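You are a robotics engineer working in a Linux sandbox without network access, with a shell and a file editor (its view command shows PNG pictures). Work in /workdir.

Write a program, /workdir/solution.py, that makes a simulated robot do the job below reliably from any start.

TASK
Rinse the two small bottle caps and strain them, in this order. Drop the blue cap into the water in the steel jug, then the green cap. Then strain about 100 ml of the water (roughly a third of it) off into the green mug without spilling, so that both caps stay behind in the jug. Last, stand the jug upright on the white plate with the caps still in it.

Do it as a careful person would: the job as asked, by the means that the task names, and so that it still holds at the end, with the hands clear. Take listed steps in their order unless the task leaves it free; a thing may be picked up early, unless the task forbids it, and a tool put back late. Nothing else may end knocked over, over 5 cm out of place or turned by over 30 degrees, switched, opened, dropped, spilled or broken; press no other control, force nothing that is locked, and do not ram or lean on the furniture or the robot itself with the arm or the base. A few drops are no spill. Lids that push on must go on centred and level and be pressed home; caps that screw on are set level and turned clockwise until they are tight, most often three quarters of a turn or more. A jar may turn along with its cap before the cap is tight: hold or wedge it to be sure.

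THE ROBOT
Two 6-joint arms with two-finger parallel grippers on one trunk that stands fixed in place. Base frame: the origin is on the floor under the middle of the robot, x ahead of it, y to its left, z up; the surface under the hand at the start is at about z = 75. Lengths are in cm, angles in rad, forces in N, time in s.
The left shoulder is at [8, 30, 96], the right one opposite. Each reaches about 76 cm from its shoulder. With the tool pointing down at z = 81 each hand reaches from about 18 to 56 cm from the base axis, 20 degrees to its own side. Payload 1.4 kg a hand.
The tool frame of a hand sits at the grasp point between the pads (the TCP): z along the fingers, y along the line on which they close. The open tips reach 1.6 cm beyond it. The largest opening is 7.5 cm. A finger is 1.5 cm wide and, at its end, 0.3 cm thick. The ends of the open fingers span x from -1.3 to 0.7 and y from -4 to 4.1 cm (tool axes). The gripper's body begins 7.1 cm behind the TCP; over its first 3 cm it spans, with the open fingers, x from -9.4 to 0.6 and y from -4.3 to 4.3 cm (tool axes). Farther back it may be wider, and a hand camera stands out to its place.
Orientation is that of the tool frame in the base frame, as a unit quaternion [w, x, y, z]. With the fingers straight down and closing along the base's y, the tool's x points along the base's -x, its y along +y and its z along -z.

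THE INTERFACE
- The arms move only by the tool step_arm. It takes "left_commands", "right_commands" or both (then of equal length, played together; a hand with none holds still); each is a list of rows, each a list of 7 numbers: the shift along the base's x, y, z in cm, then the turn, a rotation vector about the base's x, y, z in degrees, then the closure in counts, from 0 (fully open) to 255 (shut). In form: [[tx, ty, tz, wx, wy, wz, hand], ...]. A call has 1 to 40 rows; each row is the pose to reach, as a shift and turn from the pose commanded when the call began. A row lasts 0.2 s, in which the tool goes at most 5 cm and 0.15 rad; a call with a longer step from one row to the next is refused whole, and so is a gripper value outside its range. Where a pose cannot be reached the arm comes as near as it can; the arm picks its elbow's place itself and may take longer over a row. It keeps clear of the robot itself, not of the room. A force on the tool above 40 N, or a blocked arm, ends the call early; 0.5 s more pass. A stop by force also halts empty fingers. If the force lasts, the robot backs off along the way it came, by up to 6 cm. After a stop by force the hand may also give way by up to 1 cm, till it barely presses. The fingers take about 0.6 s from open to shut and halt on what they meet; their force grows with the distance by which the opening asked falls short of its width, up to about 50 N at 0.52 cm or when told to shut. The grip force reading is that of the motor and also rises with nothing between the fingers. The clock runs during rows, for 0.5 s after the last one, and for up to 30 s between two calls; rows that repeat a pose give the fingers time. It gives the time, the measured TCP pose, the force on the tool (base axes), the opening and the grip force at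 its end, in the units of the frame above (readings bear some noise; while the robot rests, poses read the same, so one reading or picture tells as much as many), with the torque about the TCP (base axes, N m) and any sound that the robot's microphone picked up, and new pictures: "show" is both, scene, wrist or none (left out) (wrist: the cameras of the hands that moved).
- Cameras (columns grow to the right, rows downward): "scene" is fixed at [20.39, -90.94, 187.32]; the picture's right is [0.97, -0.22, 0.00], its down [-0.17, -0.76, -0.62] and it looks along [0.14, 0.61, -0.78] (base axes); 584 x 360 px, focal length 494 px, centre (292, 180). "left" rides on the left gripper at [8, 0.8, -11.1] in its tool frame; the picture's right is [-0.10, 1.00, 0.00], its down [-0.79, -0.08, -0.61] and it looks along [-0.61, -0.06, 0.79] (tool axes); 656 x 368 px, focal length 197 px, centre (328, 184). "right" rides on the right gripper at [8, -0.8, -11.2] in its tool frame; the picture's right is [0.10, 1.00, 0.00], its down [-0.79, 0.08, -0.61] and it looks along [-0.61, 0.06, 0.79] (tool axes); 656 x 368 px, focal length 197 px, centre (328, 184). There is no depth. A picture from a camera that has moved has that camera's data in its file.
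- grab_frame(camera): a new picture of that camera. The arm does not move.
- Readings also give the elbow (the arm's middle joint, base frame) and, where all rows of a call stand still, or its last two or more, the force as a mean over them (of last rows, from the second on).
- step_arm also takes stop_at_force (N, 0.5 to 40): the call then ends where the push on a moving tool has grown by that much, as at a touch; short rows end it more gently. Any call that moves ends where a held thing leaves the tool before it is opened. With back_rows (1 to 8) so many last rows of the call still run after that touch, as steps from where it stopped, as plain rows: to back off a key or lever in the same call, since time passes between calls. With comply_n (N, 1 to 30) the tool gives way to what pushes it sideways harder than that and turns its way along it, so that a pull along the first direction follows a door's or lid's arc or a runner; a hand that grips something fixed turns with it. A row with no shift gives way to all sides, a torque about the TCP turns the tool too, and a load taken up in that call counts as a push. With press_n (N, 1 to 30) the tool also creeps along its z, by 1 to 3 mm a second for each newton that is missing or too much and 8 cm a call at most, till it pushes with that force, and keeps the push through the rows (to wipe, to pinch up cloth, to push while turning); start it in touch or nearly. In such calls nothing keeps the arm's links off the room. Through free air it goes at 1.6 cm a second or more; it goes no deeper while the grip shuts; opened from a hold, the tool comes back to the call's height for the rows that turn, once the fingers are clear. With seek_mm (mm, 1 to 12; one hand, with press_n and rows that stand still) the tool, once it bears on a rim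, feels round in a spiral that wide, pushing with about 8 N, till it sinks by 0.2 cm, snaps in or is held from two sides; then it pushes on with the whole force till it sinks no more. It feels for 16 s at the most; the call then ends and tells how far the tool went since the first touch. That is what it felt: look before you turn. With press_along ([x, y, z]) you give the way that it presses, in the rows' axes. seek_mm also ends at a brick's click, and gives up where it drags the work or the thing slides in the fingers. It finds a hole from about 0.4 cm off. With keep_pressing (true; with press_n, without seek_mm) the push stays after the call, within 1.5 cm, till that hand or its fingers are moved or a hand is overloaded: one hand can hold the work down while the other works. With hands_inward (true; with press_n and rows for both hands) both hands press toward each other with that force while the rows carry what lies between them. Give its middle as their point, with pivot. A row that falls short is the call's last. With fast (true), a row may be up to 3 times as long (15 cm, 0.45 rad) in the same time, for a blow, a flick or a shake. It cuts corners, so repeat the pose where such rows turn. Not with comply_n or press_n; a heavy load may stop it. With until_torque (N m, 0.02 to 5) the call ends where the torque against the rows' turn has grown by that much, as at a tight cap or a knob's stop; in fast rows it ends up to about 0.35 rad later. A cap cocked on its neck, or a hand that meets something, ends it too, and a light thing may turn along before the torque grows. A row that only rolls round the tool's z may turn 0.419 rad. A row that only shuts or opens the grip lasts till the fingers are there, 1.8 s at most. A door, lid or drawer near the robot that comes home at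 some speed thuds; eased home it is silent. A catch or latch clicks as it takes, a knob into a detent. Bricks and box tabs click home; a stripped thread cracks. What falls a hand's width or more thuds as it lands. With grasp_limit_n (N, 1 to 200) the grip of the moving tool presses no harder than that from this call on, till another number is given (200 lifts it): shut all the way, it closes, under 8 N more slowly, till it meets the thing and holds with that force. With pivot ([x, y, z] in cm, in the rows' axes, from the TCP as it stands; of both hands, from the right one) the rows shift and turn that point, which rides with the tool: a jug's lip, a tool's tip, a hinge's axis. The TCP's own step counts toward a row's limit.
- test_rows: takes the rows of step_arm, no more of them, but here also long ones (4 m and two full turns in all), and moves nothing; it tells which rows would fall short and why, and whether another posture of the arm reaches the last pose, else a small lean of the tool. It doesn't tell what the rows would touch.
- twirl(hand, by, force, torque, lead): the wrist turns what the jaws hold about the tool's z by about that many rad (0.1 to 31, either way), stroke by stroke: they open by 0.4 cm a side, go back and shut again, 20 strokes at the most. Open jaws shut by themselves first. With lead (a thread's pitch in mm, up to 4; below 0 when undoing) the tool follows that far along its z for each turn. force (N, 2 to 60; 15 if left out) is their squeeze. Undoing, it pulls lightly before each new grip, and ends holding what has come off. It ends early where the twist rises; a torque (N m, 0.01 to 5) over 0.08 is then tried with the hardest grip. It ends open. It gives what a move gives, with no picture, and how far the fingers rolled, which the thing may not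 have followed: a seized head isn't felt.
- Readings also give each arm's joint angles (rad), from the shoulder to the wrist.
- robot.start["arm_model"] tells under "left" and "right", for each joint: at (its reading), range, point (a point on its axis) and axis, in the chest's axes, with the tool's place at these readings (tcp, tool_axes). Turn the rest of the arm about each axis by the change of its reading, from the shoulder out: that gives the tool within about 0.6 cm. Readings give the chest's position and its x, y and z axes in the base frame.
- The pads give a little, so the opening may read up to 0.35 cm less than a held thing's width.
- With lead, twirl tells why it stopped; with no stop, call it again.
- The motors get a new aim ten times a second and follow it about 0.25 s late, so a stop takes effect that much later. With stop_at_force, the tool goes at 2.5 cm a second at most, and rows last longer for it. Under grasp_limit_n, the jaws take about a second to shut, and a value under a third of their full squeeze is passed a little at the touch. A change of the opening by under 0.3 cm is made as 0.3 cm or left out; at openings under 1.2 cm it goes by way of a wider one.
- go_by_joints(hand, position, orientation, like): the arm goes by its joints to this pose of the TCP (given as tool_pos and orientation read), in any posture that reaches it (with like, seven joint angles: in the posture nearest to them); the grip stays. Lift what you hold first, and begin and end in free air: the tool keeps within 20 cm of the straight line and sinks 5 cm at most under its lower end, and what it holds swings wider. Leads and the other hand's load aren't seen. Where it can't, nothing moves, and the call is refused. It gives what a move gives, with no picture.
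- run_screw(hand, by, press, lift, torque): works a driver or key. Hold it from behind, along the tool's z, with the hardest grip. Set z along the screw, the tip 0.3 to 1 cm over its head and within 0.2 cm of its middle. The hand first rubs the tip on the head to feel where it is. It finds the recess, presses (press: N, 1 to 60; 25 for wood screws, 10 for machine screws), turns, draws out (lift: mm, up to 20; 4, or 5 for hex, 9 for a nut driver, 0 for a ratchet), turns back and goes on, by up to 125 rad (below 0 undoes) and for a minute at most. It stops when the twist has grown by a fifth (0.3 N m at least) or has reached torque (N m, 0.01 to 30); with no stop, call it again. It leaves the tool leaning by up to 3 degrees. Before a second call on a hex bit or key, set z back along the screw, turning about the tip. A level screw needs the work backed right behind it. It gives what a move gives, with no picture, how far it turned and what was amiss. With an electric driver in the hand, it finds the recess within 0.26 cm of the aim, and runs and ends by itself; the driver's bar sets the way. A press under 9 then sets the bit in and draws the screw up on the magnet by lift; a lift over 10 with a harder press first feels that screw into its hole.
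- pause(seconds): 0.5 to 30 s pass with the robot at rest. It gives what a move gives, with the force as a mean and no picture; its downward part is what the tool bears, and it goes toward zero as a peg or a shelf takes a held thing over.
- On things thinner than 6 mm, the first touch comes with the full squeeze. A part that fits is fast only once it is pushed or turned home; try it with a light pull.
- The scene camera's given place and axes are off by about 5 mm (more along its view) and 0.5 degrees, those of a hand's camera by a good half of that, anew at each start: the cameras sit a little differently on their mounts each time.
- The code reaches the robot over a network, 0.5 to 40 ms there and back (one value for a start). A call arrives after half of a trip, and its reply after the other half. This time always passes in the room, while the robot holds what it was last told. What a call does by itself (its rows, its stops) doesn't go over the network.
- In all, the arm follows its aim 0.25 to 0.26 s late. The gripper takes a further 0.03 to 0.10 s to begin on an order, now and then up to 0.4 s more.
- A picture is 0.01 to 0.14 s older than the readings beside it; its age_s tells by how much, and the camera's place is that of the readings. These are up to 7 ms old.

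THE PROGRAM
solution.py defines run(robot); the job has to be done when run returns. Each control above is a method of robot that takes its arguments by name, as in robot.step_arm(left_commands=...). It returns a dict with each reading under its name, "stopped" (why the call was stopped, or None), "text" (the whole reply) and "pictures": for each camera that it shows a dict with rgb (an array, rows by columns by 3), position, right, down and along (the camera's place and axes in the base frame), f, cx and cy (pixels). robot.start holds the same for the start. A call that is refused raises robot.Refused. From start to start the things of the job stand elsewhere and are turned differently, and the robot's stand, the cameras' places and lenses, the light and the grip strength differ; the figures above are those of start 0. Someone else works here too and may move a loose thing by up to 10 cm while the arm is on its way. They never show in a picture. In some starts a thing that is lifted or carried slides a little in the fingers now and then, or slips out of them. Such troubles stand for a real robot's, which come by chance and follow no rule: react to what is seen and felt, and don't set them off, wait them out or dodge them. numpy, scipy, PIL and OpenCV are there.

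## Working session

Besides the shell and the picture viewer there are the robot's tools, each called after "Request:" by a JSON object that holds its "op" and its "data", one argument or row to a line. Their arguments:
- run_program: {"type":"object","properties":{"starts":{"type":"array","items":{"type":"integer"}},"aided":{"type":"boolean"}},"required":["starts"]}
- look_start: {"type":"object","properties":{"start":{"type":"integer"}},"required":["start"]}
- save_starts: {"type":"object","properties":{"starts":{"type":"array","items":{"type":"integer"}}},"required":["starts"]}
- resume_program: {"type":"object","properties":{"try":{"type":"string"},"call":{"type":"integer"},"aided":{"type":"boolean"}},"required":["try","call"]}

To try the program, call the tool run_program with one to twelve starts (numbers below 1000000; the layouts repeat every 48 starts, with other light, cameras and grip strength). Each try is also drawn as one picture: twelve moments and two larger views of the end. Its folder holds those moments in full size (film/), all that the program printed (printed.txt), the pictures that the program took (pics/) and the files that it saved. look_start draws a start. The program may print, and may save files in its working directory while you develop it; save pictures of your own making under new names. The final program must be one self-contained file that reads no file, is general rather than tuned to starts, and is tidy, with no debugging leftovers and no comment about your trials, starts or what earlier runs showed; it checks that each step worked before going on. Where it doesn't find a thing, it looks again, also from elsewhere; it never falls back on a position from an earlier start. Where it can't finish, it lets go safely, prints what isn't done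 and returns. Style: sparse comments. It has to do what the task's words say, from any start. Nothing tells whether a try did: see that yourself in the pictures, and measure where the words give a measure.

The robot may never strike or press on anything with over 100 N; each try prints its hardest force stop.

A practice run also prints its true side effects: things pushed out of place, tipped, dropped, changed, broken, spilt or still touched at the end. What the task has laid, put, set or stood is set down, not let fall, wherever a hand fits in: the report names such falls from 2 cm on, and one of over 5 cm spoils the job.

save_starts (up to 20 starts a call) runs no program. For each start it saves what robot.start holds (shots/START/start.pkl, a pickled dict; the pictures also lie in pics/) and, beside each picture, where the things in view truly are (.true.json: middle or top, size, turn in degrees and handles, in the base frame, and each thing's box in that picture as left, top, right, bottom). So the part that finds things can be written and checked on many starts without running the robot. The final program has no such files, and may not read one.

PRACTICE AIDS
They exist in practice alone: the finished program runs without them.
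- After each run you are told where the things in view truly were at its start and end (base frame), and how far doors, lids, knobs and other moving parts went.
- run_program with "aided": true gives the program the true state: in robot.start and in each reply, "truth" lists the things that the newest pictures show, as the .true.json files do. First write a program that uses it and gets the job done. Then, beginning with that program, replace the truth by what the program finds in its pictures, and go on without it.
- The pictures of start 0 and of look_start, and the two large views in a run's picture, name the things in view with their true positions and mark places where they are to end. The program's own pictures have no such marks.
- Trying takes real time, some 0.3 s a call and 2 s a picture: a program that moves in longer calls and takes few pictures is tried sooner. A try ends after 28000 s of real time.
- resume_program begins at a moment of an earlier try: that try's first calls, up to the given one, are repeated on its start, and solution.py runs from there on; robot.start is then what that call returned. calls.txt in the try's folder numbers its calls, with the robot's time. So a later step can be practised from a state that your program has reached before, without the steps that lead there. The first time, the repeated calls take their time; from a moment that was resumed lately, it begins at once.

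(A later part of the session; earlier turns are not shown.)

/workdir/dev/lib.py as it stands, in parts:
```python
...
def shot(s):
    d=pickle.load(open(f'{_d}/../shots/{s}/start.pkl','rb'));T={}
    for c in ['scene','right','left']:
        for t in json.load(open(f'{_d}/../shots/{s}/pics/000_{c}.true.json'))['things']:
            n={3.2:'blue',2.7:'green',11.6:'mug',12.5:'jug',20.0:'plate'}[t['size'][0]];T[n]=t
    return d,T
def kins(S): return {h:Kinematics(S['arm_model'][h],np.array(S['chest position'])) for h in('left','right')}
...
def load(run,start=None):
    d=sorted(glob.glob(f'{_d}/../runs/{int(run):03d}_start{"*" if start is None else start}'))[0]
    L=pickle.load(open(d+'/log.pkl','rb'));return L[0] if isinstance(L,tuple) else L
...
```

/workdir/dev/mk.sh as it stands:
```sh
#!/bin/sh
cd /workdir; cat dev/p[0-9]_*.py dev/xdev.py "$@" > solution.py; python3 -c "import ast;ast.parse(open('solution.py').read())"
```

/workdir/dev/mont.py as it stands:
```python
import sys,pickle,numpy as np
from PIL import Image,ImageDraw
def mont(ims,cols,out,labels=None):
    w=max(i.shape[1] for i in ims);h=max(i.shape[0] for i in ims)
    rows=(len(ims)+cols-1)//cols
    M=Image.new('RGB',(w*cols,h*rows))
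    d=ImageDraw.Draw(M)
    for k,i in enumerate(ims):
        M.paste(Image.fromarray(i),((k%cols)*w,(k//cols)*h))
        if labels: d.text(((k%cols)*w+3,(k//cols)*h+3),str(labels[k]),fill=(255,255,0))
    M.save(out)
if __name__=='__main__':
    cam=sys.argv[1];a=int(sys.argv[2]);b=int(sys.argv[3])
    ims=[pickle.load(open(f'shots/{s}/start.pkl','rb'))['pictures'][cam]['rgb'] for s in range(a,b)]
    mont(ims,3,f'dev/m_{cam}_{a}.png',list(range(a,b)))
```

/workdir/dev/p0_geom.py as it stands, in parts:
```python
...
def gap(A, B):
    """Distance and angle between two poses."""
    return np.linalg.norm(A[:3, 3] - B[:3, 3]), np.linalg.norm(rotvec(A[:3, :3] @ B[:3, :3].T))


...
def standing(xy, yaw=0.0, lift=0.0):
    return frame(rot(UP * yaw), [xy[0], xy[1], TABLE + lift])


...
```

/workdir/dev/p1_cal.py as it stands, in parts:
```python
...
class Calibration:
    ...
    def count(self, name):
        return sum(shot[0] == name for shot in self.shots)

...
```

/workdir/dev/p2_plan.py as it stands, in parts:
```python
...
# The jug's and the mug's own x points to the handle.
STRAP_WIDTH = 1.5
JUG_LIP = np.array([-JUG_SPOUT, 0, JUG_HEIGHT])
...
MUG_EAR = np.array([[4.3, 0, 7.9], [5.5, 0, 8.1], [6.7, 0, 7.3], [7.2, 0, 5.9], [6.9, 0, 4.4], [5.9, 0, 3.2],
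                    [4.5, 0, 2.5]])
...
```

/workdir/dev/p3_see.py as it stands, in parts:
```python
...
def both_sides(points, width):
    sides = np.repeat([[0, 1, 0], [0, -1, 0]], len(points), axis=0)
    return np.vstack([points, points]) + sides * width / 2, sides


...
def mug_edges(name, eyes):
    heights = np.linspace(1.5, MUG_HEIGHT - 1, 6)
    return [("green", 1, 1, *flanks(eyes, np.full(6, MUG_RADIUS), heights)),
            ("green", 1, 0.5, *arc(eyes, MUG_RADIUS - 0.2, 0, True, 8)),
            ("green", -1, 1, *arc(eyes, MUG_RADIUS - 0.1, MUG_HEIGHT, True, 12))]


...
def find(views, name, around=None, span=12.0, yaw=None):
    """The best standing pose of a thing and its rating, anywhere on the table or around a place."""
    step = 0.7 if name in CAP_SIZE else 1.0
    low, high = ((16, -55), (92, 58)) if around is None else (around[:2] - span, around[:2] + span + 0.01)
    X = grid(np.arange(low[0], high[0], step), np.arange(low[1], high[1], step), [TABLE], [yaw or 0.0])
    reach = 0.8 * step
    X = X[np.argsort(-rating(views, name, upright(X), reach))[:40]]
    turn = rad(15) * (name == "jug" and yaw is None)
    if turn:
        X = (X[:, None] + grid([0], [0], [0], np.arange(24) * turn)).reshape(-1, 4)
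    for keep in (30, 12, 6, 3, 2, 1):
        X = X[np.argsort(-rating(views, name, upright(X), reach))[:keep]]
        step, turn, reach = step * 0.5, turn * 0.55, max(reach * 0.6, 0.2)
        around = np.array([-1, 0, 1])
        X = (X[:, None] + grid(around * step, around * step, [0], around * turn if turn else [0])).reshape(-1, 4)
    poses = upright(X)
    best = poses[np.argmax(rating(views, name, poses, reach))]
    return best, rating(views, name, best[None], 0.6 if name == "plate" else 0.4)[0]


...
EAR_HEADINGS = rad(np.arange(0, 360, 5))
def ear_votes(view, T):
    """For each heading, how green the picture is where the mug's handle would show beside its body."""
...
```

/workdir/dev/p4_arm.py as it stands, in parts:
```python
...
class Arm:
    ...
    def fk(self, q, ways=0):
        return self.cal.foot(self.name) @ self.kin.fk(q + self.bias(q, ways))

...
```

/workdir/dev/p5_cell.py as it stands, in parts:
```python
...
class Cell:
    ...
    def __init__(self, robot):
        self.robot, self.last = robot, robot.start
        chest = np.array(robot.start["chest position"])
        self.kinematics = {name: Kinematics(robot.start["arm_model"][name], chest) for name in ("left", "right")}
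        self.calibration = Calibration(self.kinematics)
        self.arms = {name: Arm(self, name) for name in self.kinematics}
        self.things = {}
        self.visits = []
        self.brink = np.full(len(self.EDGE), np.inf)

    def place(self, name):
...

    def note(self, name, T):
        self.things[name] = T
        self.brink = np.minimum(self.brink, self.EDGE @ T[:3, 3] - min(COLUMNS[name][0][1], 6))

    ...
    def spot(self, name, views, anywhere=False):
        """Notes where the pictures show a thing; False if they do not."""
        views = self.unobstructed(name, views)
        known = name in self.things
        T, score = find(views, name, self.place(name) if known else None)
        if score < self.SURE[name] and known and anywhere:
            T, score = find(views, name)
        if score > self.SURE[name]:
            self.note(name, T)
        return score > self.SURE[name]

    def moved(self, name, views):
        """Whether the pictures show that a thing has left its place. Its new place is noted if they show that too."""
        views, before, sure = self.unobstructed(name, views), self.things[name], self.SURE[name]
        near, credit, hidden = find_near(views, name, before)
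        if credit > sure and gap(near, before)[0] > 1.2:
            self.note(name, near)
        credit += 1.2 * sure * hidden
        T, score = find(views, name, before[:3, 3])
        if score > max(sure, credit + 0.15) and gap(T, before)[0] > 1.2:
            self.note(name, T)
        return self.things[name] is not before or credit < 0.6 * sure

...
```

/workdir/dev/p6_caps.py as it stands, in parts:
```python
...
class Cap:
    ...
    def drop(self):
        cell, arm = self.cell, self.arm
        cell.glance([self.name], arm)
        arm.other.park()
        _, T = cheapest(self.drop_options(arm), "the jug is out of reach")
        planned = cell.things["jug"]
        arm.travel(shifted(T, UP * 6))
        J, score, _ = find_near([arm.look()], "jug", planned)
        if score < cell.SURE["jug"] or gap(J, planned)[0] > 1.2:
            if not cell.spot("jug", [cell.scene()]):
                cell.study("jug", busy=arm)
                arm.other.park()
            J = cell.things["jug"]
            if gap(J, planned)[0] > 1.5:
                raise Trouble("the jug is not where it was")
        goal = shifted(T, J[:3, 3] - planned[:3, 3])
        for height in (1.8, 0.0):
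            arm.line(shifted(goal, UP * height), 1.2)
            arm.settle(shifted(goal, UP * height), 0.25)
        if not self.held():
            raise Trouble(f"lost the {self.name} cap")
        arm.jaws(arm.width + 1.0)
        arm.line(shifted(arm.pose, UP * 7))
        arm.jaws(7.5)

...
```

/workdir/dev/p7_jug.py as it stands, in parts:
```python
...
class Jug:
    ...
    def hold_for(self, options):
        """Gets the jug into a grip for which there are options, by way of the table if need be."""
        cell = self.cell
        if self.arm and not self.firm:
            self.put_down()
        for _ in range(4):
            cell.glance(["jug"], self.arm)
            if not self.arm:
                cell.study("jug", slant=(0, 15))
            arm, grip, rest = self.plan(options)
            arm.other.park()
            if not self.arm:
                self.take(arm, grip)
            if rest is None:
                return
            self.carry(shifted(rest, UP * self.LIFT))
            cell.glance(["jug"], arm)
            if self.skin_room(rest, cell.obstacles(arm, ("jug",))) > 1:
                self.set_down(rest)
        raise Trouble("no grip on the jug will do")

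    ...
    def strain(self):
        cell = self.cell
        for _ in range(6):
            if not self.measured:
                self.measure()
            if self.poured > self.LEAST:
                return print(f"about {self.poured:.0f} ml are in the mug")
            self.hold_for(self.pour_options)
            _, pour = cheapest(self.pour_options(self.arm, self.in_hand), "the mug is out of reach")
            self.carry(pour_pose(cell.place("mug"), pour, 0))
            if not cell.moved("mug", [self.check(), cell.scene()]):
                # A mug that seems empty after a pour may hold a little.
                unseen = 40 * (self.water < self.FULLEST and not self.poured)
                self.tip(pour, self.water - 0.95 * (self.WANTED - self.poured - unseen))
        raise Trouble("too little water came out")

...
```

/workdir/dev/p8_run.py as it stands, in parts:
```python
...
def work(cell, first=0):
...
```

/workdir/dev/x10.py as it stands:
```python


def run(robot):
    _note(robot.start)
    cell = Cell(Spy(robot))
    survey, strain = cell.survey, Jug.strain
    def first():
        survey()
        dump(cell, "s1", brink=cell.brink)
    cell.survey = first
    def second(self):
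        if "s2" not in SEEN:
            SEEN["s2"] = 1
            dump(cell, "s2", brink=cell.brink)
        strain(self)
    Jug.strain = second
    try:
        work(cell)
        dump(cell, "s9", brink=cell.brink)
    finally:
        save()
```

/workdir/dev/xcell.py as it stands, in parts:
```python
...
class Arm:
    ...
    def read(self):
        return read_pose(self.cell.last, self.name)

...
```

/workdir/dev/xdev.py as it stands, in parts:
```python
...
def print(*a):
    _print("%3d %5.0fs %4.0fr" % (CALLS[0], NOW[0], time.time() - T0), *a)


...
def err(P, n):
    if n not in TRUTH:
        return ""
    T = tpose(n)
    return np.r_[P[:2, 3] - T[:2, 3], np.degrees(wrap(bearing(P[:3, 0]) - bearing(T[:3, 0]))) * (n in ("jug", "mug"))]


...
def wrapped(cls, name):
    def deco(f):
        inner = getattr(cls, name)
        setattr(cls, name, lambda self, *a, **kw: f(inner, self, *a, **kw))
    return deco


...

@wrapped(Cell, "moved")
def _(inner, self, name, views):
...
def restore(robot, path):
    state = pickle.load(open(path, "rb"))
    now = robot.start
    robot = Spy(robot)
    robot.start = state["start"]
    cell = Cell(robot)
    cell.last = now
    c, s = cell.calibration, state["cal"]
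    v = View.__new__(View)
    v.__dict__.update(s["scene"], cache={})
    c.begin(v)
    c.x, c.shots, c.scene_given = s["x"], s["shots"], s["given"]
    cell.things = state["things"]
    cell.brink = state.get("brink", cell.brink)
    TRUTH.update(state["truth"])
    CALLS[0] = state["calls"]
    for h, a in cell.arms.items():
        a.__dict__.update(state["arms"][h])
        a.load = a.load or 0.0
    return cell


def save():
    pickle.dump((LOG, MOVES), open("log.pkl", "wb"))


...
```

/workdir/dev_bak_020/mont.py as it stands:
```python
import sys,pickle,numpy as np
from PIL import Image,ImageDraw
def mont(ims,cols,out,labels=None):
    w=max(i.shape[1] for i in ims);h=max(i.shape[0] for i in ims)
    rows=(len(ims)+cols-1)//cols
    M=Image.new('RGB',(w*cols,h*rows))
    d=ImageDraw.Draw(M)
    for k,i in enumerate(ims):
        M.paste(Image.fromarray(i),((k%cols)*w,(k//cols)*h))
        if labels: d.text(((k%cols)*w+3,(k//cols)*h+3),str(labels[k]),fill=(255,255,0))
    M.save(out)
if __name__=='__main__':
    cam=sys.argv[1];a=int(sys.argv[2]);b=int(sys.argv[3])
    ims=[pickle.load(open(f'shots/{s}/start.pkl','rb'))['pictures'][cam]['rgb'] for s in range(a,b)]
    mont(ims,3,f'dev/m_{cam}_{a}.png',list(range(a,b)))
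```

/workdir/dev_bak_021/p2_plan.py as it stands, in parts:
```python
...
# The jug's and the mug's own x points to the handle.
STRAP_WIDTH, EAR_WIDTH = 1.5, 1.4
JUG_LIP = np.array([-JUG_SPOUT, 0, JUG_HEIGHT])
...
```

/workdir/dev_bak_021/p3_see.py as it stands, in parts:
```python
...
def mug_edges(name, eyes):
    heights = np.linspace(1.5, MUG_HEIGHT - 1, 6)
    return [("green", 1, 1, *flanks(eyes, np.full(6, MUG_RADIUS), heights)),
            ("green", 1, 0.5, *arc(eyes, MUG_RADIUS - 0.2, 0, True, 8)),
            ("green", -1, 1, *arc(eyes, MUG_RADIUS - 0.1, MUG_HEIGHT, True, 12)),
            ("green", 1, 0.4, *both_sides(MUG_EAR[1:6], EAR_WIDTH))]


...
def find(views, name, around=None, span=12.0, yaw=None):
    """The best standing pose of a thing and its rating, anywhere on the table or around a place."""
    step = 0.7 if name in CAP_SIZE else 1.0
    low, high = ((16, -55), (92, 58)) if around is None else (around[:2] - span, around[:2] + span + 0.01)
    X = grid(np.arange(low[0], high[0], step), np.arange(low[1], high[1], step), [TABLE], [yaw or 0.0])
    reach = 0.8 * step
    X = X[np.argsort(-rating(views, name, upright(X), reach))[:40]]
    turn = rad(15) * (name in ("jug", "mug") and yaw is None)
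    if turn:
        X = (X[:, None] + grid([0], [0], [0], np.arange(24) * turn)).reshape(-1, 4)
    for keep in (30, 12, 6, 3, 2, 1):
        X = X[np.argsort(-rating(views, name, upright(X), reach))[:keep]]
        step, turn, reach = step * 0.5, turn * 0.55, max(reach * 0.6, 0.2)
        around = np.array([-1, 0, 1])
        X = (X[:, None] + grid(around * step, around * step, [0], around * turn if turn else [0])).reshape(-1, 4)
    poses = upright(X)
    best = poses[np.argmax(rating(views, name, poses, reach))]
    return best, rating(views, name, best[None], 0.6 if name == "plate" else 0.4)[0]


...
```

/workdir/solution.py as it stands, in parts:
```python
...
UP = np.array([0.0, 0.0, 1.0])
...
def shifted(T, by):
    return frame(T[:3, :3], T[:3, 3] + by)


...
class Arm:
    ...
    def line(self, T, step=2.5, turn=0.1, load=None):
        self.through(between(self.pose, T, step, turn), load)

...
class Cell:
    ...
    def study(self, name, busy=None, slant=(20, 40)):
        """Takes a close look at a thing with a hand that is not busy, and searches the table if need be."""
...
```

```bash
cd /workdir && python3 - <<'E'
def sub(path, old, new, n=1):
    s=open(path).read()
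    assert s.count(old)==n, (path, old, s.count(old))
    open(path,'w').write(s.replace(old,new))
p='dev/p3_see.py'
sub(p,'''MUG_HEIGHT, True, 12))]''','''MUG_HEIGHT, True, 12)),
            ("green", 1, 0.4, *both_sides(MUG_EAR[1:6], EAR_WIDTH))]''')
sub(p,'''(name == "jug" and yaw is None)''','''(name in ("jug", "mug") and yaw is None)''')
sub('dev/p2_plan.py','STRAP_WIDTH = 1.5','STRAP_WIDTH, EAR_WIDTH = 1.5, 1.4')
p='dev/p5_cell.py'
sub(p,'''    def note(self, name, T):
        self.things[name] = T
''','''    def note(self, name, T, views):
        if name == "mug":
            # From some sides the mug hides its handle, so the pictures of it are pooled.
            stayed = name in self.things and gap(T, self.things[name])[0] < 3
            self.votes = self.votes * (0.7 if stayed else 0.05) + sum(ear_votes(view, T) for view in views)
            T = standing(T[:3, 3], EAR_HEADINGS[np.argmax(self.votes)])
        self.things[name] = T
''')
sub(p,'self.note(name, T)','self.note(name, T, views)',2)
sub(p,'self.note(name, near)','self.note(name, near, views)')
sub(p,'''        self.visits = []
        self.brink''','''        self.visits = []
        self.votes = np.zeros(len(EAR_HEADINGS))
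        self.brink''')
p='dev/xdev.py'
sub(p,'''@wrapped(Cell, "moved")''','''@wrapped(Cell, "note")
def _(inner, self, name, T, views):
    inner(self, name, T, views)
    if name == "mug":
        print("   ear", err(self.things[name], name), "votes %.2f" % self.votes.max())


@wrapped(Cell, "moved")''')
E
grep -n "cannot reach" -B25 runs/021_start30/printed.txt | cut -c1-160 | head -60
```

```text
1-  6    11s   19r    find [0] blue 0.88 [53.48  8.94] [-0.62 -1.06  0.  ]
2-  6    11s   20r    find [0] green 0.82 [ 47.39 -12.4 ] [-0.71 -1.4   0.  ]
3-  6    11s   20r    find [0] mug 0.57 [ 65.92 -26.05] [ -0.35  -1.29 145.  ]
4-  6    11s   20r    find [0] plate 0.81 [77.52  6.55] [-0.38 -0.95  0.  ]
5-  6    11s   20r    find [0] jug 0.88 [60.02 -5.09] [-0.39 -1.24  0.67]
6- 40   114s  211r    find [0] blue 0.85 [54.58  9.68] [ 0.48 -0.32  0.  ]
7- 40   114s  211r    find [0] green 0.80 [ 48.38 -11.17] [ 0.28 -0.17  0.  ]
8- 40   114s  211r    find [0] mug 0.54 [ 66.61 -24.7 ] [   0.34    0.06 -170.  ]
9- 40   114s  211r    find [0] plate 0.81 [78.39  7.11] [ 0.49 -0.39  0.  ]
10- 40   114s  211r    find [0] jug 0.87 [60.78 -4.16] [ 0.38 -0.31 -1.04]
11- 40   114s  211r >> Cell  study jug
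12- 42   121s  226r    find [18] jug 0.84 [60.7  -4.03] [ 0.3  -0.18 -1.45]
13- 42   121s  226r >> Cell  study mug
14- 44   125s  234r    find [19] mug 0.38 [ 66.56 -25.08] [ 0.3  -0.32 -0.46]
15- 44   125s  234r >> Cell  study plate
16- 48   142s  262r    find [20] plate 0.67 [78.41  7.09] [ 0.51 -0.41  0.  ]
17- 48   142s  262r == dumped s1 at call 48
18- 49   142s  264r >> Cap blue pick
19- 53   149s  279r    find [23] blue 0.87 [54.64  9.74] [ 0.54 -0.26  0.  ]
20- 55   151s  284r    find [24] blue 0.78 [54.64  9.71] [ 0.54 -0.29  0.  ]
21- 57   156s  292r    shut left 3.1 13.8
22- 58   158s  297r >> Cap blue drop
23- 61   161s  306r    near [26] jug 0.98 hidden 0.00 [ 0.48 -0.23] [ 0.79 -0.42 -1.45]
24: 65   166s  318r trouble: the left arm cannot reach that far
```

```bash
cd /workdir && sed -n 24,50p runs/021_start30/printed.txt | cut -c1-160
```

```text
 65   166s  318r trouble: the left arm cannot reach that far
 66   167s  321r    off left [ 0.03 -0.13 -0.61] 0.4 deg load 0.00
 68   168s  327r    moved? [27] blue True near 0.00 hidden 0.00 [0. 0.] [-6.26 14.11  0.  ]
 68   168s  327r    moved? [27] mug True near 0.28 hidden 0.33 [-0.55  1.23] [-0.25  0.92 -0.46]
 69   168s  329r    find [28] blue 0.00 [58.05  2.62] [-2.85  7.02  0.  ]
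 69   168s  329r    find [28] blue 0.17 [16.55 11.15] [-44.35  15.55   0.  ]
 69   168s  329r >> Cap blue in_jug
 69   168s  329r >> Cell  study jug
 72   186s  362r    find [29] jug 0.69 [60.7  -4.17] [ 0.3  -0.32 -0.83]
 72   186s  362r    inside [29] blue 3.2 [60.9, -4.4, 76.0]
 73   186s  365r >> Cap green pick
 77   193s  380r    find [32] green 0.86 [ 48.3  -11.27] [ 0.2  -0.27  0.  ]
 79   196s  387r    find [33] green 0.85 [ 48.25 -11.22] [ 0.15 -0.22  0.  ]
 84   204s  404r    shut right 2.66 9.0
 85   206s  410r >> Cap green drop
 88   208s  416r    near [35] jug 0.88 hidden 0.00 [0.28 0.19] [ 0.58 -0.14 -0.83]
 89   209s  419r    off right [0.15 0.39 0.47] 1.0 deg load 0.00
 93   214s  436r    off right [-0.16 -0.2  -1.17] 1.2 deg load 0.00
 94   215s  438r >> Cap green in_jug
 94   215s  438r >> Cell  study jug
 96   222s  460r    find [36] jug 0.65 [60.78 -4.14] [ 0.38 -0.29 -0.33]
 96   222s  460r    inside [36] green 2.4 [62.3, -1.7, 76.7]
 96   222s  460r == dumped s2 at call 96
 96   222s  460r >> Jug  strain
 97   222s  465r >> Cell  study jug
 99   226s  477r    find [38] jug 0.62 [60.75 -4.16] [ 0.35 -0.31 -0.41]
 99   226s  479r plan pour_options left handle lean 55 at 0 (array([60., -4.]), 160) 1.8s
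```

```bash
cd /workdir && python3 - <<'E'
def sub(path, old, new, n=1):
    s=open(path).read()
    assert s.count(old)==n, (path, old, s.count(old))
    open(path,'w').write(s.replace(old,new))
sub('dev/p6_caps.py','arm.line(shifted(arm.pose, UP * 7))','arm.line(shifted(goal, UP * 6))')
sub('dev/p7_jug.py','''            self.hold_for(self.pour_options)
''','''            if not self.arm:
                cell.study("mug")
            self.hold_for(self.pour_options)
''')
E
cat dev/mk.sh; dev/mk.sh dev/x10.py; python3 -c "import ast;ast.parse(open('solution.py').read())"; python3 -m pyflakes solution.py 2>&1 | head; cat dev/plan_test.py; cat dev/fake.py | head -40
```

```text
#!/bin/sh
cd /workdir; cat dev/p[0-9]_*.py dev/xdev.py "$@" > solution.py; python3 -c "import ast;ast.parse(open('solution.py').read())"
python3.13: No module named pyflakes
import sys;sys.path.insert(0,'dev')
from lib import *
import types
def tp(T,n):
    t=T[n];c=np.array(t['centre'])-heading(rad(t['yaw']))*(1.85 if n in('jug','mug') else 0);return standing(c,rad(t['yaw']))
def gname(grip):
    T = grip.pose
    return "%s%.0f@%.0f" % ("H" if grip.opening > 4 else "R", np.degrees(np.arccos(-T[2, 2])), np.degrees(bearing(T[:3, 3])))
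def mk(s):
    d,T=shot(s);cell=Cell(types.SimpleNamespace(start=d));[cell.note(n,tp(T,n)) for n in T];return cell
def story(cell):
    out=[]
    for n in('blue','green'):
        c,a,T,_=cheapest(Cap(cell,n).grasp_options(),n);out.append('%s %s%.0f c%.0f'%(n[0],a.name[0],np.degrees(np.arccos(-T[2,2])),c));del cell.things[n]
    jug=Jug(cell)
    for opt in(jug.pour_options,jug.plate_options):
        for _ in range(3):
            a,g,rest=jug.plan(opt);out.append(a.name[0]+gname(g))
            if rest is None:
                jug.arm,jug.grip,jug.as_taken=a,g,g.pose;break
            cell.things['jug']=rest;jug.arm=None;out.append('->%s %.0f'%(rest[:2,3],np.degrees(bearing(rest[:3,0]))))
        c,p=cheapest(opt(a,g.pose),'x')
        if isinstance(p,Pour):
            out.append('POUR d%.0f az%.0f sk%.0f r%.1f c%.1f |'%(a.distance(cell.place('mug')),np.degrees(p.azimuth-a.outward(cell.place('mug'))),np.degrees(p.skew),p.rise,c));cell.things['jug']=pour_pose(cell.place('mug'),p,0)
        else: out.append('PLATE c%.1f'%c)
    return out
if __name__=='__main__':
  for s in eval(sys.argv[1]):
    t=time.time()
    try: print(s,*story(mk(s)),'%.0fs'%(time.time()-t),flush=True)
    except Trouble as e: print(s,'TROUBLE',e,flush=True)
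"""Kinematic stand-in for the robot, to catch plain bugs before a run."""
import sys;sys.path.insert(0,'dev')
import pickle,numpy as np
from scipy.spatial.transform import Rotation
ns={};exec(compile(open('solution.py').read(),'solution.py','exec'),ns)
class Fake:
    def __init__(s,start):
        s.start=start;s.r=dict(start);s.K={h:ns['Kinematics'](start['arm_model'][h],np.array(start['chest position'])) for h in('left','right')}
        s.C={h:s.K[h].fk(np.array(start[h+'_joint angles'])[[0,1,3,4,5,6]]) for h in s.K}
    def put(s,h,q):
        s.r[h+'_joint angles']=list(np.insert(q,2,0));s.C[h]=s.K[h].fk(q)
    def step_arm(s,**kw):
        for h in s.K:
            if h+'_commands' in kw:
                rows=kw[h+'_commands'];assert len(rows)<=40;x=np.array(rows[-1]);C=s.C[h]
                s.put(h,s.K[h].ik(ns['frame'](ns['rot'](np.radians(x[3:6]))@C[:3,:3],C[:3,3]+x[:3])));s.r[h+'_gripper_width']=max(7.5*(1-x[6]/255),1.4)
        s.r['stopped']=None;return dict(s.r)
    def pause(s,seconds):return dict(s.r)
    def grab_frame(s,camera):return dict(pictures=s.start['pictures'])
    Refused=RuntimeError
st=pickle.load(open(f'shots/{sys.argv[1]}/start.pkl','rb'));f=Fake(st)
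if len(sys.argv)>2:
    for h,sd in(('left',1),('right',-1)):
        k=f.K[h];f.put(h,k.ik(ns['tool_pose'](k.base+ns['heading'](sd*.87)*28+[0,0,100],sd*.87,0)))
    f.start=dict(f.r)
ns['TableMap'].locate=lambda *a:None
import os;os.chdir('/tmp');ns['run'](f)
```

```bash
cd /workdir && sed -i 's/    robot.start = state\["start"\]/    robot.start = {**now, **state["start"]}/' dev/xdev.py && sed -i 's/cell.note(n,tp(T,n))/cell.note(n,tp(T,n),[]) or cell.things.update({n:tp(T,n)})/' dev/plan_test.py && grep -h "dumped s2" runs/021_start31/printed.txt runs/021_start7/printed.txt; sed -n 1,3p runs/021_start31/calls.txt; sed -n 92,100p runs/021_start31/calls.txt | cut -c1-150
cat > dev/x9.py <<'E'


def run(robot):
    cell = restore(robot, "/workdir/runs/021_start31/s2.pkl")
    try:
        work(cell, 3)
    finally:
        save()
E
dev/mk.sh dev/x9.py; grep -n "votes" dev/xdev.py; grep -n "107" runs/021_start31/calls.txt | head -3
```

```text
 93   215s  449r == dumped s2 at call 93
 95   224s  463r == dumped s2 at call 95
1 1.8 s step_arm
2 3.5 s step_arm
3 7.2 s step_arm
92 214.9 s step_arm
93 214.9 s grab_frame
94 216.1 s grab_frame
95 218.2 s step_arm
96 218.2 s grab_frame
97 226.7 s step_arm
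98 228.0 s step_arm
99 235.3 s step_arm
100 236.8 s step_arm
160:        print("   ear", err(self.things[name], name), "votes %.2f" % self.votes.max())
38:38 107.3 s step_arm
39:39 107.3 s grab_frame
107:107 243.3 s step_arm
```

Request:
{"op": "resume_program", "data": {
  "try": "021_start31",
  "call": 93,
  "aided": true
}}

```text
start 31: the program ran to its end; ended at 510 s after 150 calls; force stops 0; side effects: none; picture: runs/024_start31/film.png
truly, at the start (base frame, cm): lid middle [37.0, 2.3, 75.6], turned -90.0 degrees; steel milk jug middle [47.0, -12.1, 80.5], turned 117.0 degrees; lid middle [31.0, -18.7, 75.5], turned -90.0 degrees; mug middle [54.7, -31.4, 79.7], turned -55.0 degrees; side plate middle [51.9, 18.5, 76.0], turned -171.0 degrees
truly, at the end (base frame, cm): steel milk jug middle [50.8, 17.2, 81.1], turned -135.0 degrees; mug middle [54.7, -31.4, 79.7], turned -54.0 degrees; side plate middle [51.9, 18.5, 76.0], turned -171.0 degrees
413s 1717r    near [39] mug 0.54 hidden 0.00 [0.06 0.05] [-0.93 -0.47 -1.  ]
193   413s 1717r    steps [39] peak 0.175 at 109 ml, from 1.0
193   413s 1717r MUG 110 kept 193 sum 303
193   413s 1717r about 110 ml are in the mug
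193   413s 1717r >> Jug  serve
194   413s 1723r plan plate_options right handle lean 55 at 0 None 0.3s
196   425s 1773r >> Jug  carry
197   425s 1775r    hang 41 seen 0.2 droop 0.0 tilt 0.4 true 0 [-1.32 -0.58  0.04]
197   425s 1777r trouble: no free path for the jug
197   425s 1777r >> Jug  put_down
198   425s 1789r    hang 42 seen 0.1 droop 0.0 tilt 0.4 true 0 [-1.32 -0.58  0.04]
198   425s 1789r >> Jug  carry
199   425s 1792r    hang 43 seen 0.2 droop 0.0 tilt 0.4 true 0 [-1.32 -0.58  0.04]
201   431s 1807r    hang 44 seen 0.5 droop 0.0 tilt 0.9 true 0 [-1.28 -0.6   0.04]
203   434s 1822r    hang 45 seen 0.2 droop 0.0 tilt 0.4 true 1 [-1.16 -0.58  0.11]
204   434s 1823r    hang 46 seen 0.2 droop 0.0 tilt 0.4 true 1 [-1.16 -0.58  0.11]
204   434s 1823r >> Jug  set_down
206   440s 1852r    relax right lead [-0.2   0.1  -0.23] went [-0.05 -0.1  -0.04] [0.2, 0.1, 4.7] true [40.3, -25.0, 80.5] yaw -120.0 tilt 1 (call 206)
209   445s 1872r    after set_down true [40.3, -24.9, 80.5] yaw -120.0 tilt 0 (call 209) | believed [ 39.07 -25.6   80.5 ] yaw -120 tilt 0.0 None
211   453s 1893r >> Jug  serve
212   453s 1894r >> Cell  study jug
214   458s 1912r    find [48] jug 0.58 [ 40.03 -23.78] [-1.19 -0.48  0.46]
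214   458s 1912r plan plate_options right handle lean 55 at 0 None 0.4s
214   458s 1912r >> Jug  take right
222   475s 1968r    shut right 1.25 50.4
226   480s 1997r    foot 51 -1.5
226   480s 1997r >> Jug  carry
227   480s 1998r    hang 52 seen 0.0 droop 0.0 tilt 0.2 true 1 [-1.24 -0.55 -0.17]
229   483s 2016r    hang 53 seen -0.0 droop 0.0 tilt 0.6 true 0 [-1.19 -0.5  -0.26]
231   486s 2033r    hang 54 seen 0.2 droop 0.0 tilt 0.7 true 1 [-1.16 -0.45 -0.26]
233   490s 2052r    hang 55 seen -0.1 droop 0.0 tilt 0.3 true 1 [-1.14 -0.51 -0.26]
235   490s 2057r    hang 56 seen -0.0 droop 0.0 tilt 0.3 true 1 [-1.07 -0.54 -0.23]
236   490s 2058r >> Jug  set_down
238   496s 2091r    relax right lead [-0.01 -0.07 -0.27] went [0.02 0.02 0.12] [-2.5, -3.1, 1.2] true [50.9, 17.2, 81.2] yaw -135.0 tilt 1 (call 238)
241   502s 2105r    after set_down true [50.8, 17.2, 81.1] yaw -135.0 tilt 0 (call 241) | believed [49.76 16.6  81.1 ] yaw -133 tilt 0.0 None
243   510s 2120r    find [58] jug 0.79 [51.22 17.77] [-0.89 -0.74 -0.96]
243   510s 2120r done
```

```bash
cd /workdir && cut -c1-190 runs/024_start31/printed.txt | head -120
```

```text
 93     0s  304r >> Jug  strain
 93     0s  304r >> Cell  study mug
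 95   218s  314r    find [0] mug 0.55 [ 52.62 -30.44] [  -1.01   -0.55 -171.37]
 95   218s  314r    ear [-1.01 -0.55  0.  ] votes 0.05
 96   218s  316r >> Cell  study jug
 98   223s  323r    find [2] jug 0.77 [ 46.7 -14.2] [-1.14 -0.45 -1.33]
 98   223s  325r plan pour_options left handle lean 55 at 0 (array([ 48., -16.]), 140) 1.3s
 99   231s  335r >> Jug  take left
108   247s  364r    shut left 1.21 50.1
109   251s  386r    [ None stopped in row 14 (left hand): the arm was blocked; the commanded pose is now the measured one ]
110   252s  395r    relax left lead [-0.13 -0.07 -0.48] went [ 0.25 -0.11  0.48] [-0.3, 0.2, 0.2] true [46.9, -12.0, 81.4] yaw 114.0 tilt 10 (call 110)
113   257s  406r trouble: the left arm was stopped: stopped in row 14 (left hand): the arm was blocked; the commanded pose is now the measured one
114   264s  418r >> Jug  strain
114   264s  418r >> Cell  study mug
116   269s  429r    find [5] mug 0.69 [ 52.62 -30.42] [-1.01 -0.54  0.75]
116   269s  429r    ear [-1.01 -0.54  0.  ] votes 0.72
117   269s  431r >> Cell  study jug
119   275s  444r    find [7] jug 0.81 [ 46.22 -14.36] [-1.19 -0.28 -0.25]
119   275s  445r plan pour_options right handle lean 55 at 0 None 1.0s
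119   275s  445r >> Jug  take right
127   290s  480r    shut right 1.25 50.8
129   293s  498r    foot 10 0.6
129   293s  498r >> Jug  carry
130   293s  500r    hang 11 seen -0.0 droop 0.0 tilt 0.7 true 1 [-1.17 -0.26  0.13]
132   297s  520r    hang 12 seen 0.5 droop 0.0 tilt 0.3 true 0 [-1.29 -0.42  0.04]
134   300s  540r    hang 13 seen 0.5 droop 0.0 tilt 0.0 true 0 [-1.24 -0.41  0.08]
136   304s  562r    hang 14 seen -0.0 droop 0.0 tilt 0.5 true 0 [-1.39 -0.53  0.11]
137   304s  563r    hang 15 seen 0.0 droop 0.0 tilt 0.5 true 0 [-1.39 -0.53  0.11]
138   304s  564r    hang 16 seen 0.0 droop 0.0 tilt 0.5 true 0 [-1.39 -0.53  0.11]
139   304s  565r    moved? [16, 17] mug False near 0.64 hidden 0.00 [0. 0.] [-1.01 -0.54  0.  ]
139   304s  565r >> Jug  tip
139   304s  565r tip az 60 skew -4 rise 0.0 water 338 keep 243
141   308s  616r    hang 18 seen 0.7 droop 0.0 tilt 31.0 true 31 [-1.25 -0.46  0.09]
145   311s  679r    hang 19 seen 0.8 droop 0.0 tilt 38.2 true 38 [-1.27 -0.55  0.22]
146   311s  681r    moved? [19, 20] mug False near 0.62 hidden 0.00 [0. 0.] [-1.01 -0.54  0.  ]
148   317s  787r    hang 21 seen 0.8 droop 0.0 tilt 52.9 true 53 [-1.18 -0.35  0.17]
154   324s 1013r    hang 22 seen 0.8 droop 0.0 tilt 56.2 true 56 [-1.15 -0.5   0.2 ]
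157   330s 1125r    hang 23 seen 0.6 droop 0.0 tilt 20.0 true 20 [-1.3  -0.54  0.14]
160   333s 1167r    hang 24 seen 0.0 droop 0.0 tilt 0.4 true 0 [-1.28 -0.48  0.12]
160   333s 1167r >> Jug  measure
163   345s 1223r    near [25] mug 0.60 hidden 0.00 [0.16 0.14] [-0.83 -0.38 -1.  ]
163   345s 1223r    steps [25] peak 0.164 at 50 ml, from 1.0
165   354s 1271r    near [26] mug 0.54 hidden 0.00 [0.06 0.12] [-0.93 -0.39 -1.  ]
165   354s 1271r    steps [26] peak 0.197 at 46 ml, from 1.0
165   354s 1271r MUG 49 kept 243 sum 292
166   354s 1278r plan pour_options right handle lean 55 at 0 None 1.0s
168   367s 1333r >> Jug  carry
169   367s 1334r    hang 28 seen 0.0 droop 0.0 tilt 0.2 true 0 [-1.31 -0.5   0.03]
170   367s 1335r    hang 29 seen 0.0 droop 0.0 tilt 0.2 true 0 [-1.31 -0.5   0.03]
171   367s 1336r    moved? [29, 30] mug False near 0.64 hidden 0.00 [0. 0.] [-0.99 -0.52 -1.  ]
171   367s 1336r >> Jug  tip
171   367s 1336r tip az 60 skew -4 rise 0.0 water 243 keep 194
173   372s 1395r    hang 31 seen 0.8 droop 0.0 tilt 43.1 true 43 [-1.15 -0.49  0.11]
175   374s 1419r    hang 32 seen 0.8 droop 0.0 tilt 49.4 true 50 [-1.14 -0.48  0.13]
176   374s 1421r    moved? [32, 33] mug False near 0.61 hidden 0.00 [0. 0.] [-0.99 -0.52 -1.  ]
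178   377s 1464r    hang 34 seen 0.8 droop 0.0 tilt 58.3 true 59 [-1.12 -0.46  0.16]
183   384s 1547r    hang 35 seen 0.8 droop 0.0 tilt 61.6 true 62 [-1.08 -0.35  0.19]
186   390s 1616r    hang 36 seen 0.7 droop 0.0 tilt 20.3 true 20 [-1.17 -0.57  0.1 ]
188   392s 1638r    hang 37 seen 0.1 droop 0.0 tilt 0.5 true 0 [-1.31 -0.6   0.09]
188   392s 1638r >> Jug  measure
191   403s 1676r    near [38] mug 0.60 hidden 0.00 [0.   0.05] [-0.99 -0.47 -1.  ]
191   403s 1676r    steps [38] peak 0.156 at 109 ml, from 1.0
193   413s 1717r    near [39] mug 0.54 hidden 0.00 [0.06 0.05] [-0.93 -0.47 -1.  ]
193   413s 1717r    steps [39] peak 0.175 at 109 ml, from 1.0
193   413s 1717r MUG 110 kept 193 sum 303
193   413s 1717r about 110 ml are in the mug
193   413s 1717r >> Jug  serve
194   413s 1723r plan plate_options right handle lean 55 at 0 None 0.3s
196   425s 1773r >> Jug  carry
197   425s 1775r    hang 41 seen 0.2 droop 0.0 tilt 0.4 true 0 [-1.32 -0.58  0.04]
197   425s 1777r trouble: no free path for the jug
197   425s 1777r >> Jug  put_down
198   425s 1789r    hang 42 seen 0.1 droop 0.0 tilt 0.4 true 0 [-1.32 -0.58  0.04]
198   425s 1789r >> Jug  carry
199   425s 1792r    hang 43 seen 0.2 droop 0.0 tilt 0.4 true 0 [-1.32 -0.58  0.04]
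201   431s 1807r    hang 44 seen 0.5 droop 0.0 tilt 0.9 true 0 [-1.28 -0.6   0.04]
203   434s 1822r    hang 45 seen 0.2 droop 0.0 tilt 0.4 true 1 [-1.16 -0.58  0.11]
204   434s 1823r    hang 46 seen 0.2 droop 0.0 tilt 0.4 true 1 [-1.16 -0.58  0.11]
204   434s 1823r >> Jug  set_down
206   440s 1852r    relax right lead [-0.2   0.1  -0.23] went [-0.05 -0.1  -0.04] [0.2, 0.1, 4.7] true [40.3, -25.0, 80.5] yaw -120.0 tilt 1 (call 206)
209   445s 1872r    after set_down true [40.3, -24.9, 80.5] yaw -120.0 tilt 0 (call 209) | believed [ 39.07 -25.6   80.5 ] yaw -120 tilt 0.0 None
211   453s 1893r >> Jug  serve
212   453s 1894r >> Cell  study jug
214   458s 1912r    find [48] jug 0.58 [ 40.03 -23.78] [-1.19 -0.48  0.46]
214   458s 1912r plan plate_options right handle lean 55 at 0 None 0.4s
214   458s 1912r >> Jug  take right
222   475s 1968r    shut right 1.25 50.4
226   480s 1997r    foot 51 -1.5
226   480s 1997r >> Jug  carry
227   480s 1998r    hang 52 seen 0.0 droop 0.0 tilt 0.2 true 1 [-1.24 -0.55 -0.17]
229   483s 2016r    hang 53 seen -0.0 droop 0.0 tilt 0.6 true 0 [-1.19 -0.5  -0.26]
231   486s 2033r    hang 54 seen 0.2 droop 0.0 tilt 0.7 true 1 [-1.16 -0.45 -0.26]
233   490s 2052r    hang 55 seen -0.1 droop 0.0 tilt 0.3 true 1 [-1.14 -0.51 -0.26]
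235   490s 2057r    hang 56 seen -0.0 droop 0.0 tilt 0.3 true 1 [-1.07 -0.54 -0.23]
236   490s 2058r >> Jug  set_down
238   496s 2091r    relax right lead [-0.01 -0.07 -0.27] went [0.02 0.02 0.12] [-2.5, -3.1, 1.2] true [50.9, 17.2, 81.2] yaw -135.0 tilt 1 (call 238)
241   502s 2105r    after set_down true [50.8, 17.2, 81.1] yaw -135.0 tilt 0 (call 241) | believed [49.76 16.6  81.1 ] yaw -133 tilt 0.0 None
243   510s 2120r    find [58] jug 0.79 [51.22 17.77] [-0.89 -0.74 -0.96]
243   510s 2120r done
```

```bash
cd /workdir && cat > dev/t76.py <<'E'
import sys;sys.path.insert(0,'dev')
from lib import *
K=kins(shot(0)[0])
L,M=pickle.load(open(sys.argv[1]+'/log.pkl','rb'));lo,hi=eval(sys.argv[2]);prev={}
for m in M:
    k=K[m['arm']];Q=k.fk(m['q'])
    if lo<=m['call']<=hi and m['cmd'] is not None:
        C=k.fk(m['cmd'])
        print(m['call'],m['arm'],'tool',Q[:3,3],'lean %.0f'%np.degrees(np.arccos(-Q[2,2])),'lead',C[:3,3]-Q[:3,3],'%.1f cm %.1f deg'%(gap(C,Q)[0],np.degrees(gap(C,Q)[1])),'dq',np.degrees(m['cmd']-m['q']),'F',m['force'],'load %.2f'%m['load'],'w',m['width'])
        print('      q',m['q'],'extra torque',m['all']-m['own'],'own',m['own'])
print(K['left'].range)
E
python3 dev/t76.py runs/024_start31 106,111; python3 dev/t76.py runs/024_start31 127,131; sed -n 1,60p dev/x12.py
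```

```text
106 left tool [ 45.82 -10.22  82.14] lean 58 lead [ 0.08 -0.11 -0.35] 0.4 cm 0.7 deg dq [-0.09  0.78 -0.75  0.3  -0.28  0.44] F [-2.7, 1.6, 2.7] load 0.00 w 5.5
      q [ 0.73  0.75  1.78 -0.38  1.27 -0.37] extra torque [0. 0. 0. 0. 0. 0.] own [ 0.   10.28  4.82  1.1   0.07  0.  ]
107 left tool [ 46.02 -10.17  82.19] lean 58 lead [ 0.14  0.13 -0.53] 0.6 cm 0.8 deg dq [-0.08  0.76 -0.51  0.39  0.41  0.13] F [-3.7, 3.2, 1.8] load 0.00 w 5.5
      q [ 0.73  0.75  1.77 -0.36  1.27 -0.38] extra torque [0. 0. 0. 0. 0. 0.] own [ 0.   10.32  4.84  1.1   0.07  0.  ]
108 left tool [ 46.22 -10.22  82.36] lean 58 lead [-0.06  0.18 -0.7 ] 0.7 cm 1.0 deg dq [-0.08  0.76 -0.28  0.5   0.06  0.13] F [-1.1, 1.1, 2.7] load 0.00 w 1.21
      q [ 0.73  0.75  1.77 -0.37  1.28 -0.38] extra torque [0. 0. 0. 0. 0. 0.] own [ 0.   10.34  4.86  1.1   0.07  0.  ]
109 left tool [ 46.56 -10.74  87.02] lean 61 lead [ 1.31 -1.28  4.32] 4.7 cm 6.9 deg dq [-0.03 -2.12 -1.66 -3.12 -0.42 -0.09] F [-1.0, 0.4, 0.0] load 0.48 w 1.52
      q [ 0.73  0.66  1.75 -0.31  1.26 -0.38] extra torque [0.   2.86 2.09 1.11 0.14 0.02] own [ 0.   10.13  5.21  1.13  0.07  0.01]
110 left tool [ 46.67 -10.65  87.1 ] lean 61 lead [ 0.01 -0.01  0.38] 0.4 cm 0.4 deg dq [-0.03 -0.44 -0.03  0.23 -0.19 -0.25] F [-0.3, 0.2, 0.2] load 0.00 w 1.52
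      q [ 0.72  0.66  1.75 -0.3   1.26 -0.38] extra torque [0. 0. 0. 0. 0. 0.] own [ 0.   10.14  5.22  1.13  0.07  0.01]
111 left tool [ 46.63 -10.61  87.03] lean 61 lead [ 0.06 -0.05  0.46] 0.5 cm 0.5 deg dq [-0.03 -0.44 -0.14  0.23 -0.19 -0.25] F [-0.1, -1.4, -1.0] load 0.00 w 5.54
      q [ 0.72  0.66  1.75 -0.3   1.26 -0.38] extra torque [0. 0. 0. 0. 0. 0.] own [ 0.   10.13  5.21  1.13  0.07  0.01]
[[-2.58  3.02]
 [-1.54  2.06]
 [ 0.03  3.05]
 [-1.54  1.54]
 [ 0.03  3.11]
 [-2.06  2.06]]
127 right tool [43.14 -8.96 80.58] lean 53 lead [0.34 0.14 0.72] 0.8 cm 1.6 deg dq [-0.38 -1.4   0.31 -0.75 -0.59 -0.46] F [0.8, 4.2, 1.0] load 0.00 w 1.25
      q [0.77 0.83 1.49 0.96 2.5  1.75] extra torque [0. 0. 0. 0. 0. 0.] own [ 0.   10.24  4.31  0.   -0.34 -0.  ]
128 right tool [43.33 -9.02 84.17] lean 53 lead [ 1.28 -0.14  2.98] 3.2 cm 4.7 deg dq [-0.19 -2.73 -0.94  0.46  3.68 -0.3 ] F [-0.5, -0.4, -7.4] load 0.48 w 1.25
      q [0.76 0.77 1.45 1.05 2.49 1.75] extra torque [ 0.    1.83  0.97 -0.12 -0.76 -0.  ] own [ 0.   10.11  4.55  0.02 -0.34 -0.  ]
131 right tool [ 39.04 -22.2   85.2 ] lean 57 lead [2.2  0.48 2.96] 3.7 cm 7.5 deg dq [-0.42 -1.99 -1.31 -4.24  1.39 -0.36] F [2.7, 3.0, -7.2] load 0.48 w 1.25
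      q [ 0.49  0.06  2.6  -0.29  2.27  0.61] extra torque [ 0.    1.62  1.54  0.76 -0.44 -0.  ] own [ 0.    4.66  4.15  0.9  -0.2  -0.  ]
[[-2.58  3.02]
 [-1.54  2.06]
 [ 0.03  3.05]
 [-1.54  1.54]
 [ 0.03  3.11]
 [-2.06  2.06]]


def run(robot):
    cell = restore(robot, "/workdir/runs/014_start2/s1.pkl")
    L, M = pickle.load(open("/workdir/runs/014_start2/log.pkl", "rb"))
    cell.things = dict(L[38]["things"])
    for h, a in cell.arms.items():
        a.ways = [m for m in M if m["arm"] == h and m["call"] <= 104][-1]["ways"]
    jug = Jug(cell)
    arm = jug.arm = cell.arms["right"]
    grip = jug.grip = HANDLE_GRIPS[1]
    J = cell.things["jug"]
    T = J @ grip.pose
    jug.in_hand = inverse(J) @ arm.pose

    def see(what):
        jug.update()
        arm.look()
        t = TRUTH["jug"]
        print(what, len(LOG) - 1, jt(cell.things["jug"]), t.get("foot_top_z"), t.get("handles"), arm.width)

    try:
        arm.jaws(0)
        see("shut")
        arm.load_at = apply(inverse(grip.pose), [0, 0, 4])
        arm.through([shifted(T, UP * z) for z in np.linspace(0, 0.8, 8)], load=0.48)
        arm.line(shifted(T, UP * jug.LIFT), 0.7)
        arm.settle(shifted(T, UP * jug.LIFT), 0.3)
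        see("lifted")
        places = [standing((48, 6), rad(-130), 3.5), standing((46, -4), rad(-170), 3.5), standing((44, 6), rad(160), 3.5)]
        for k in range(14):
            jug.carry(places[[0, 1, 2, 1][k % 4]])
            see("carried")
    finally:
        save()
```

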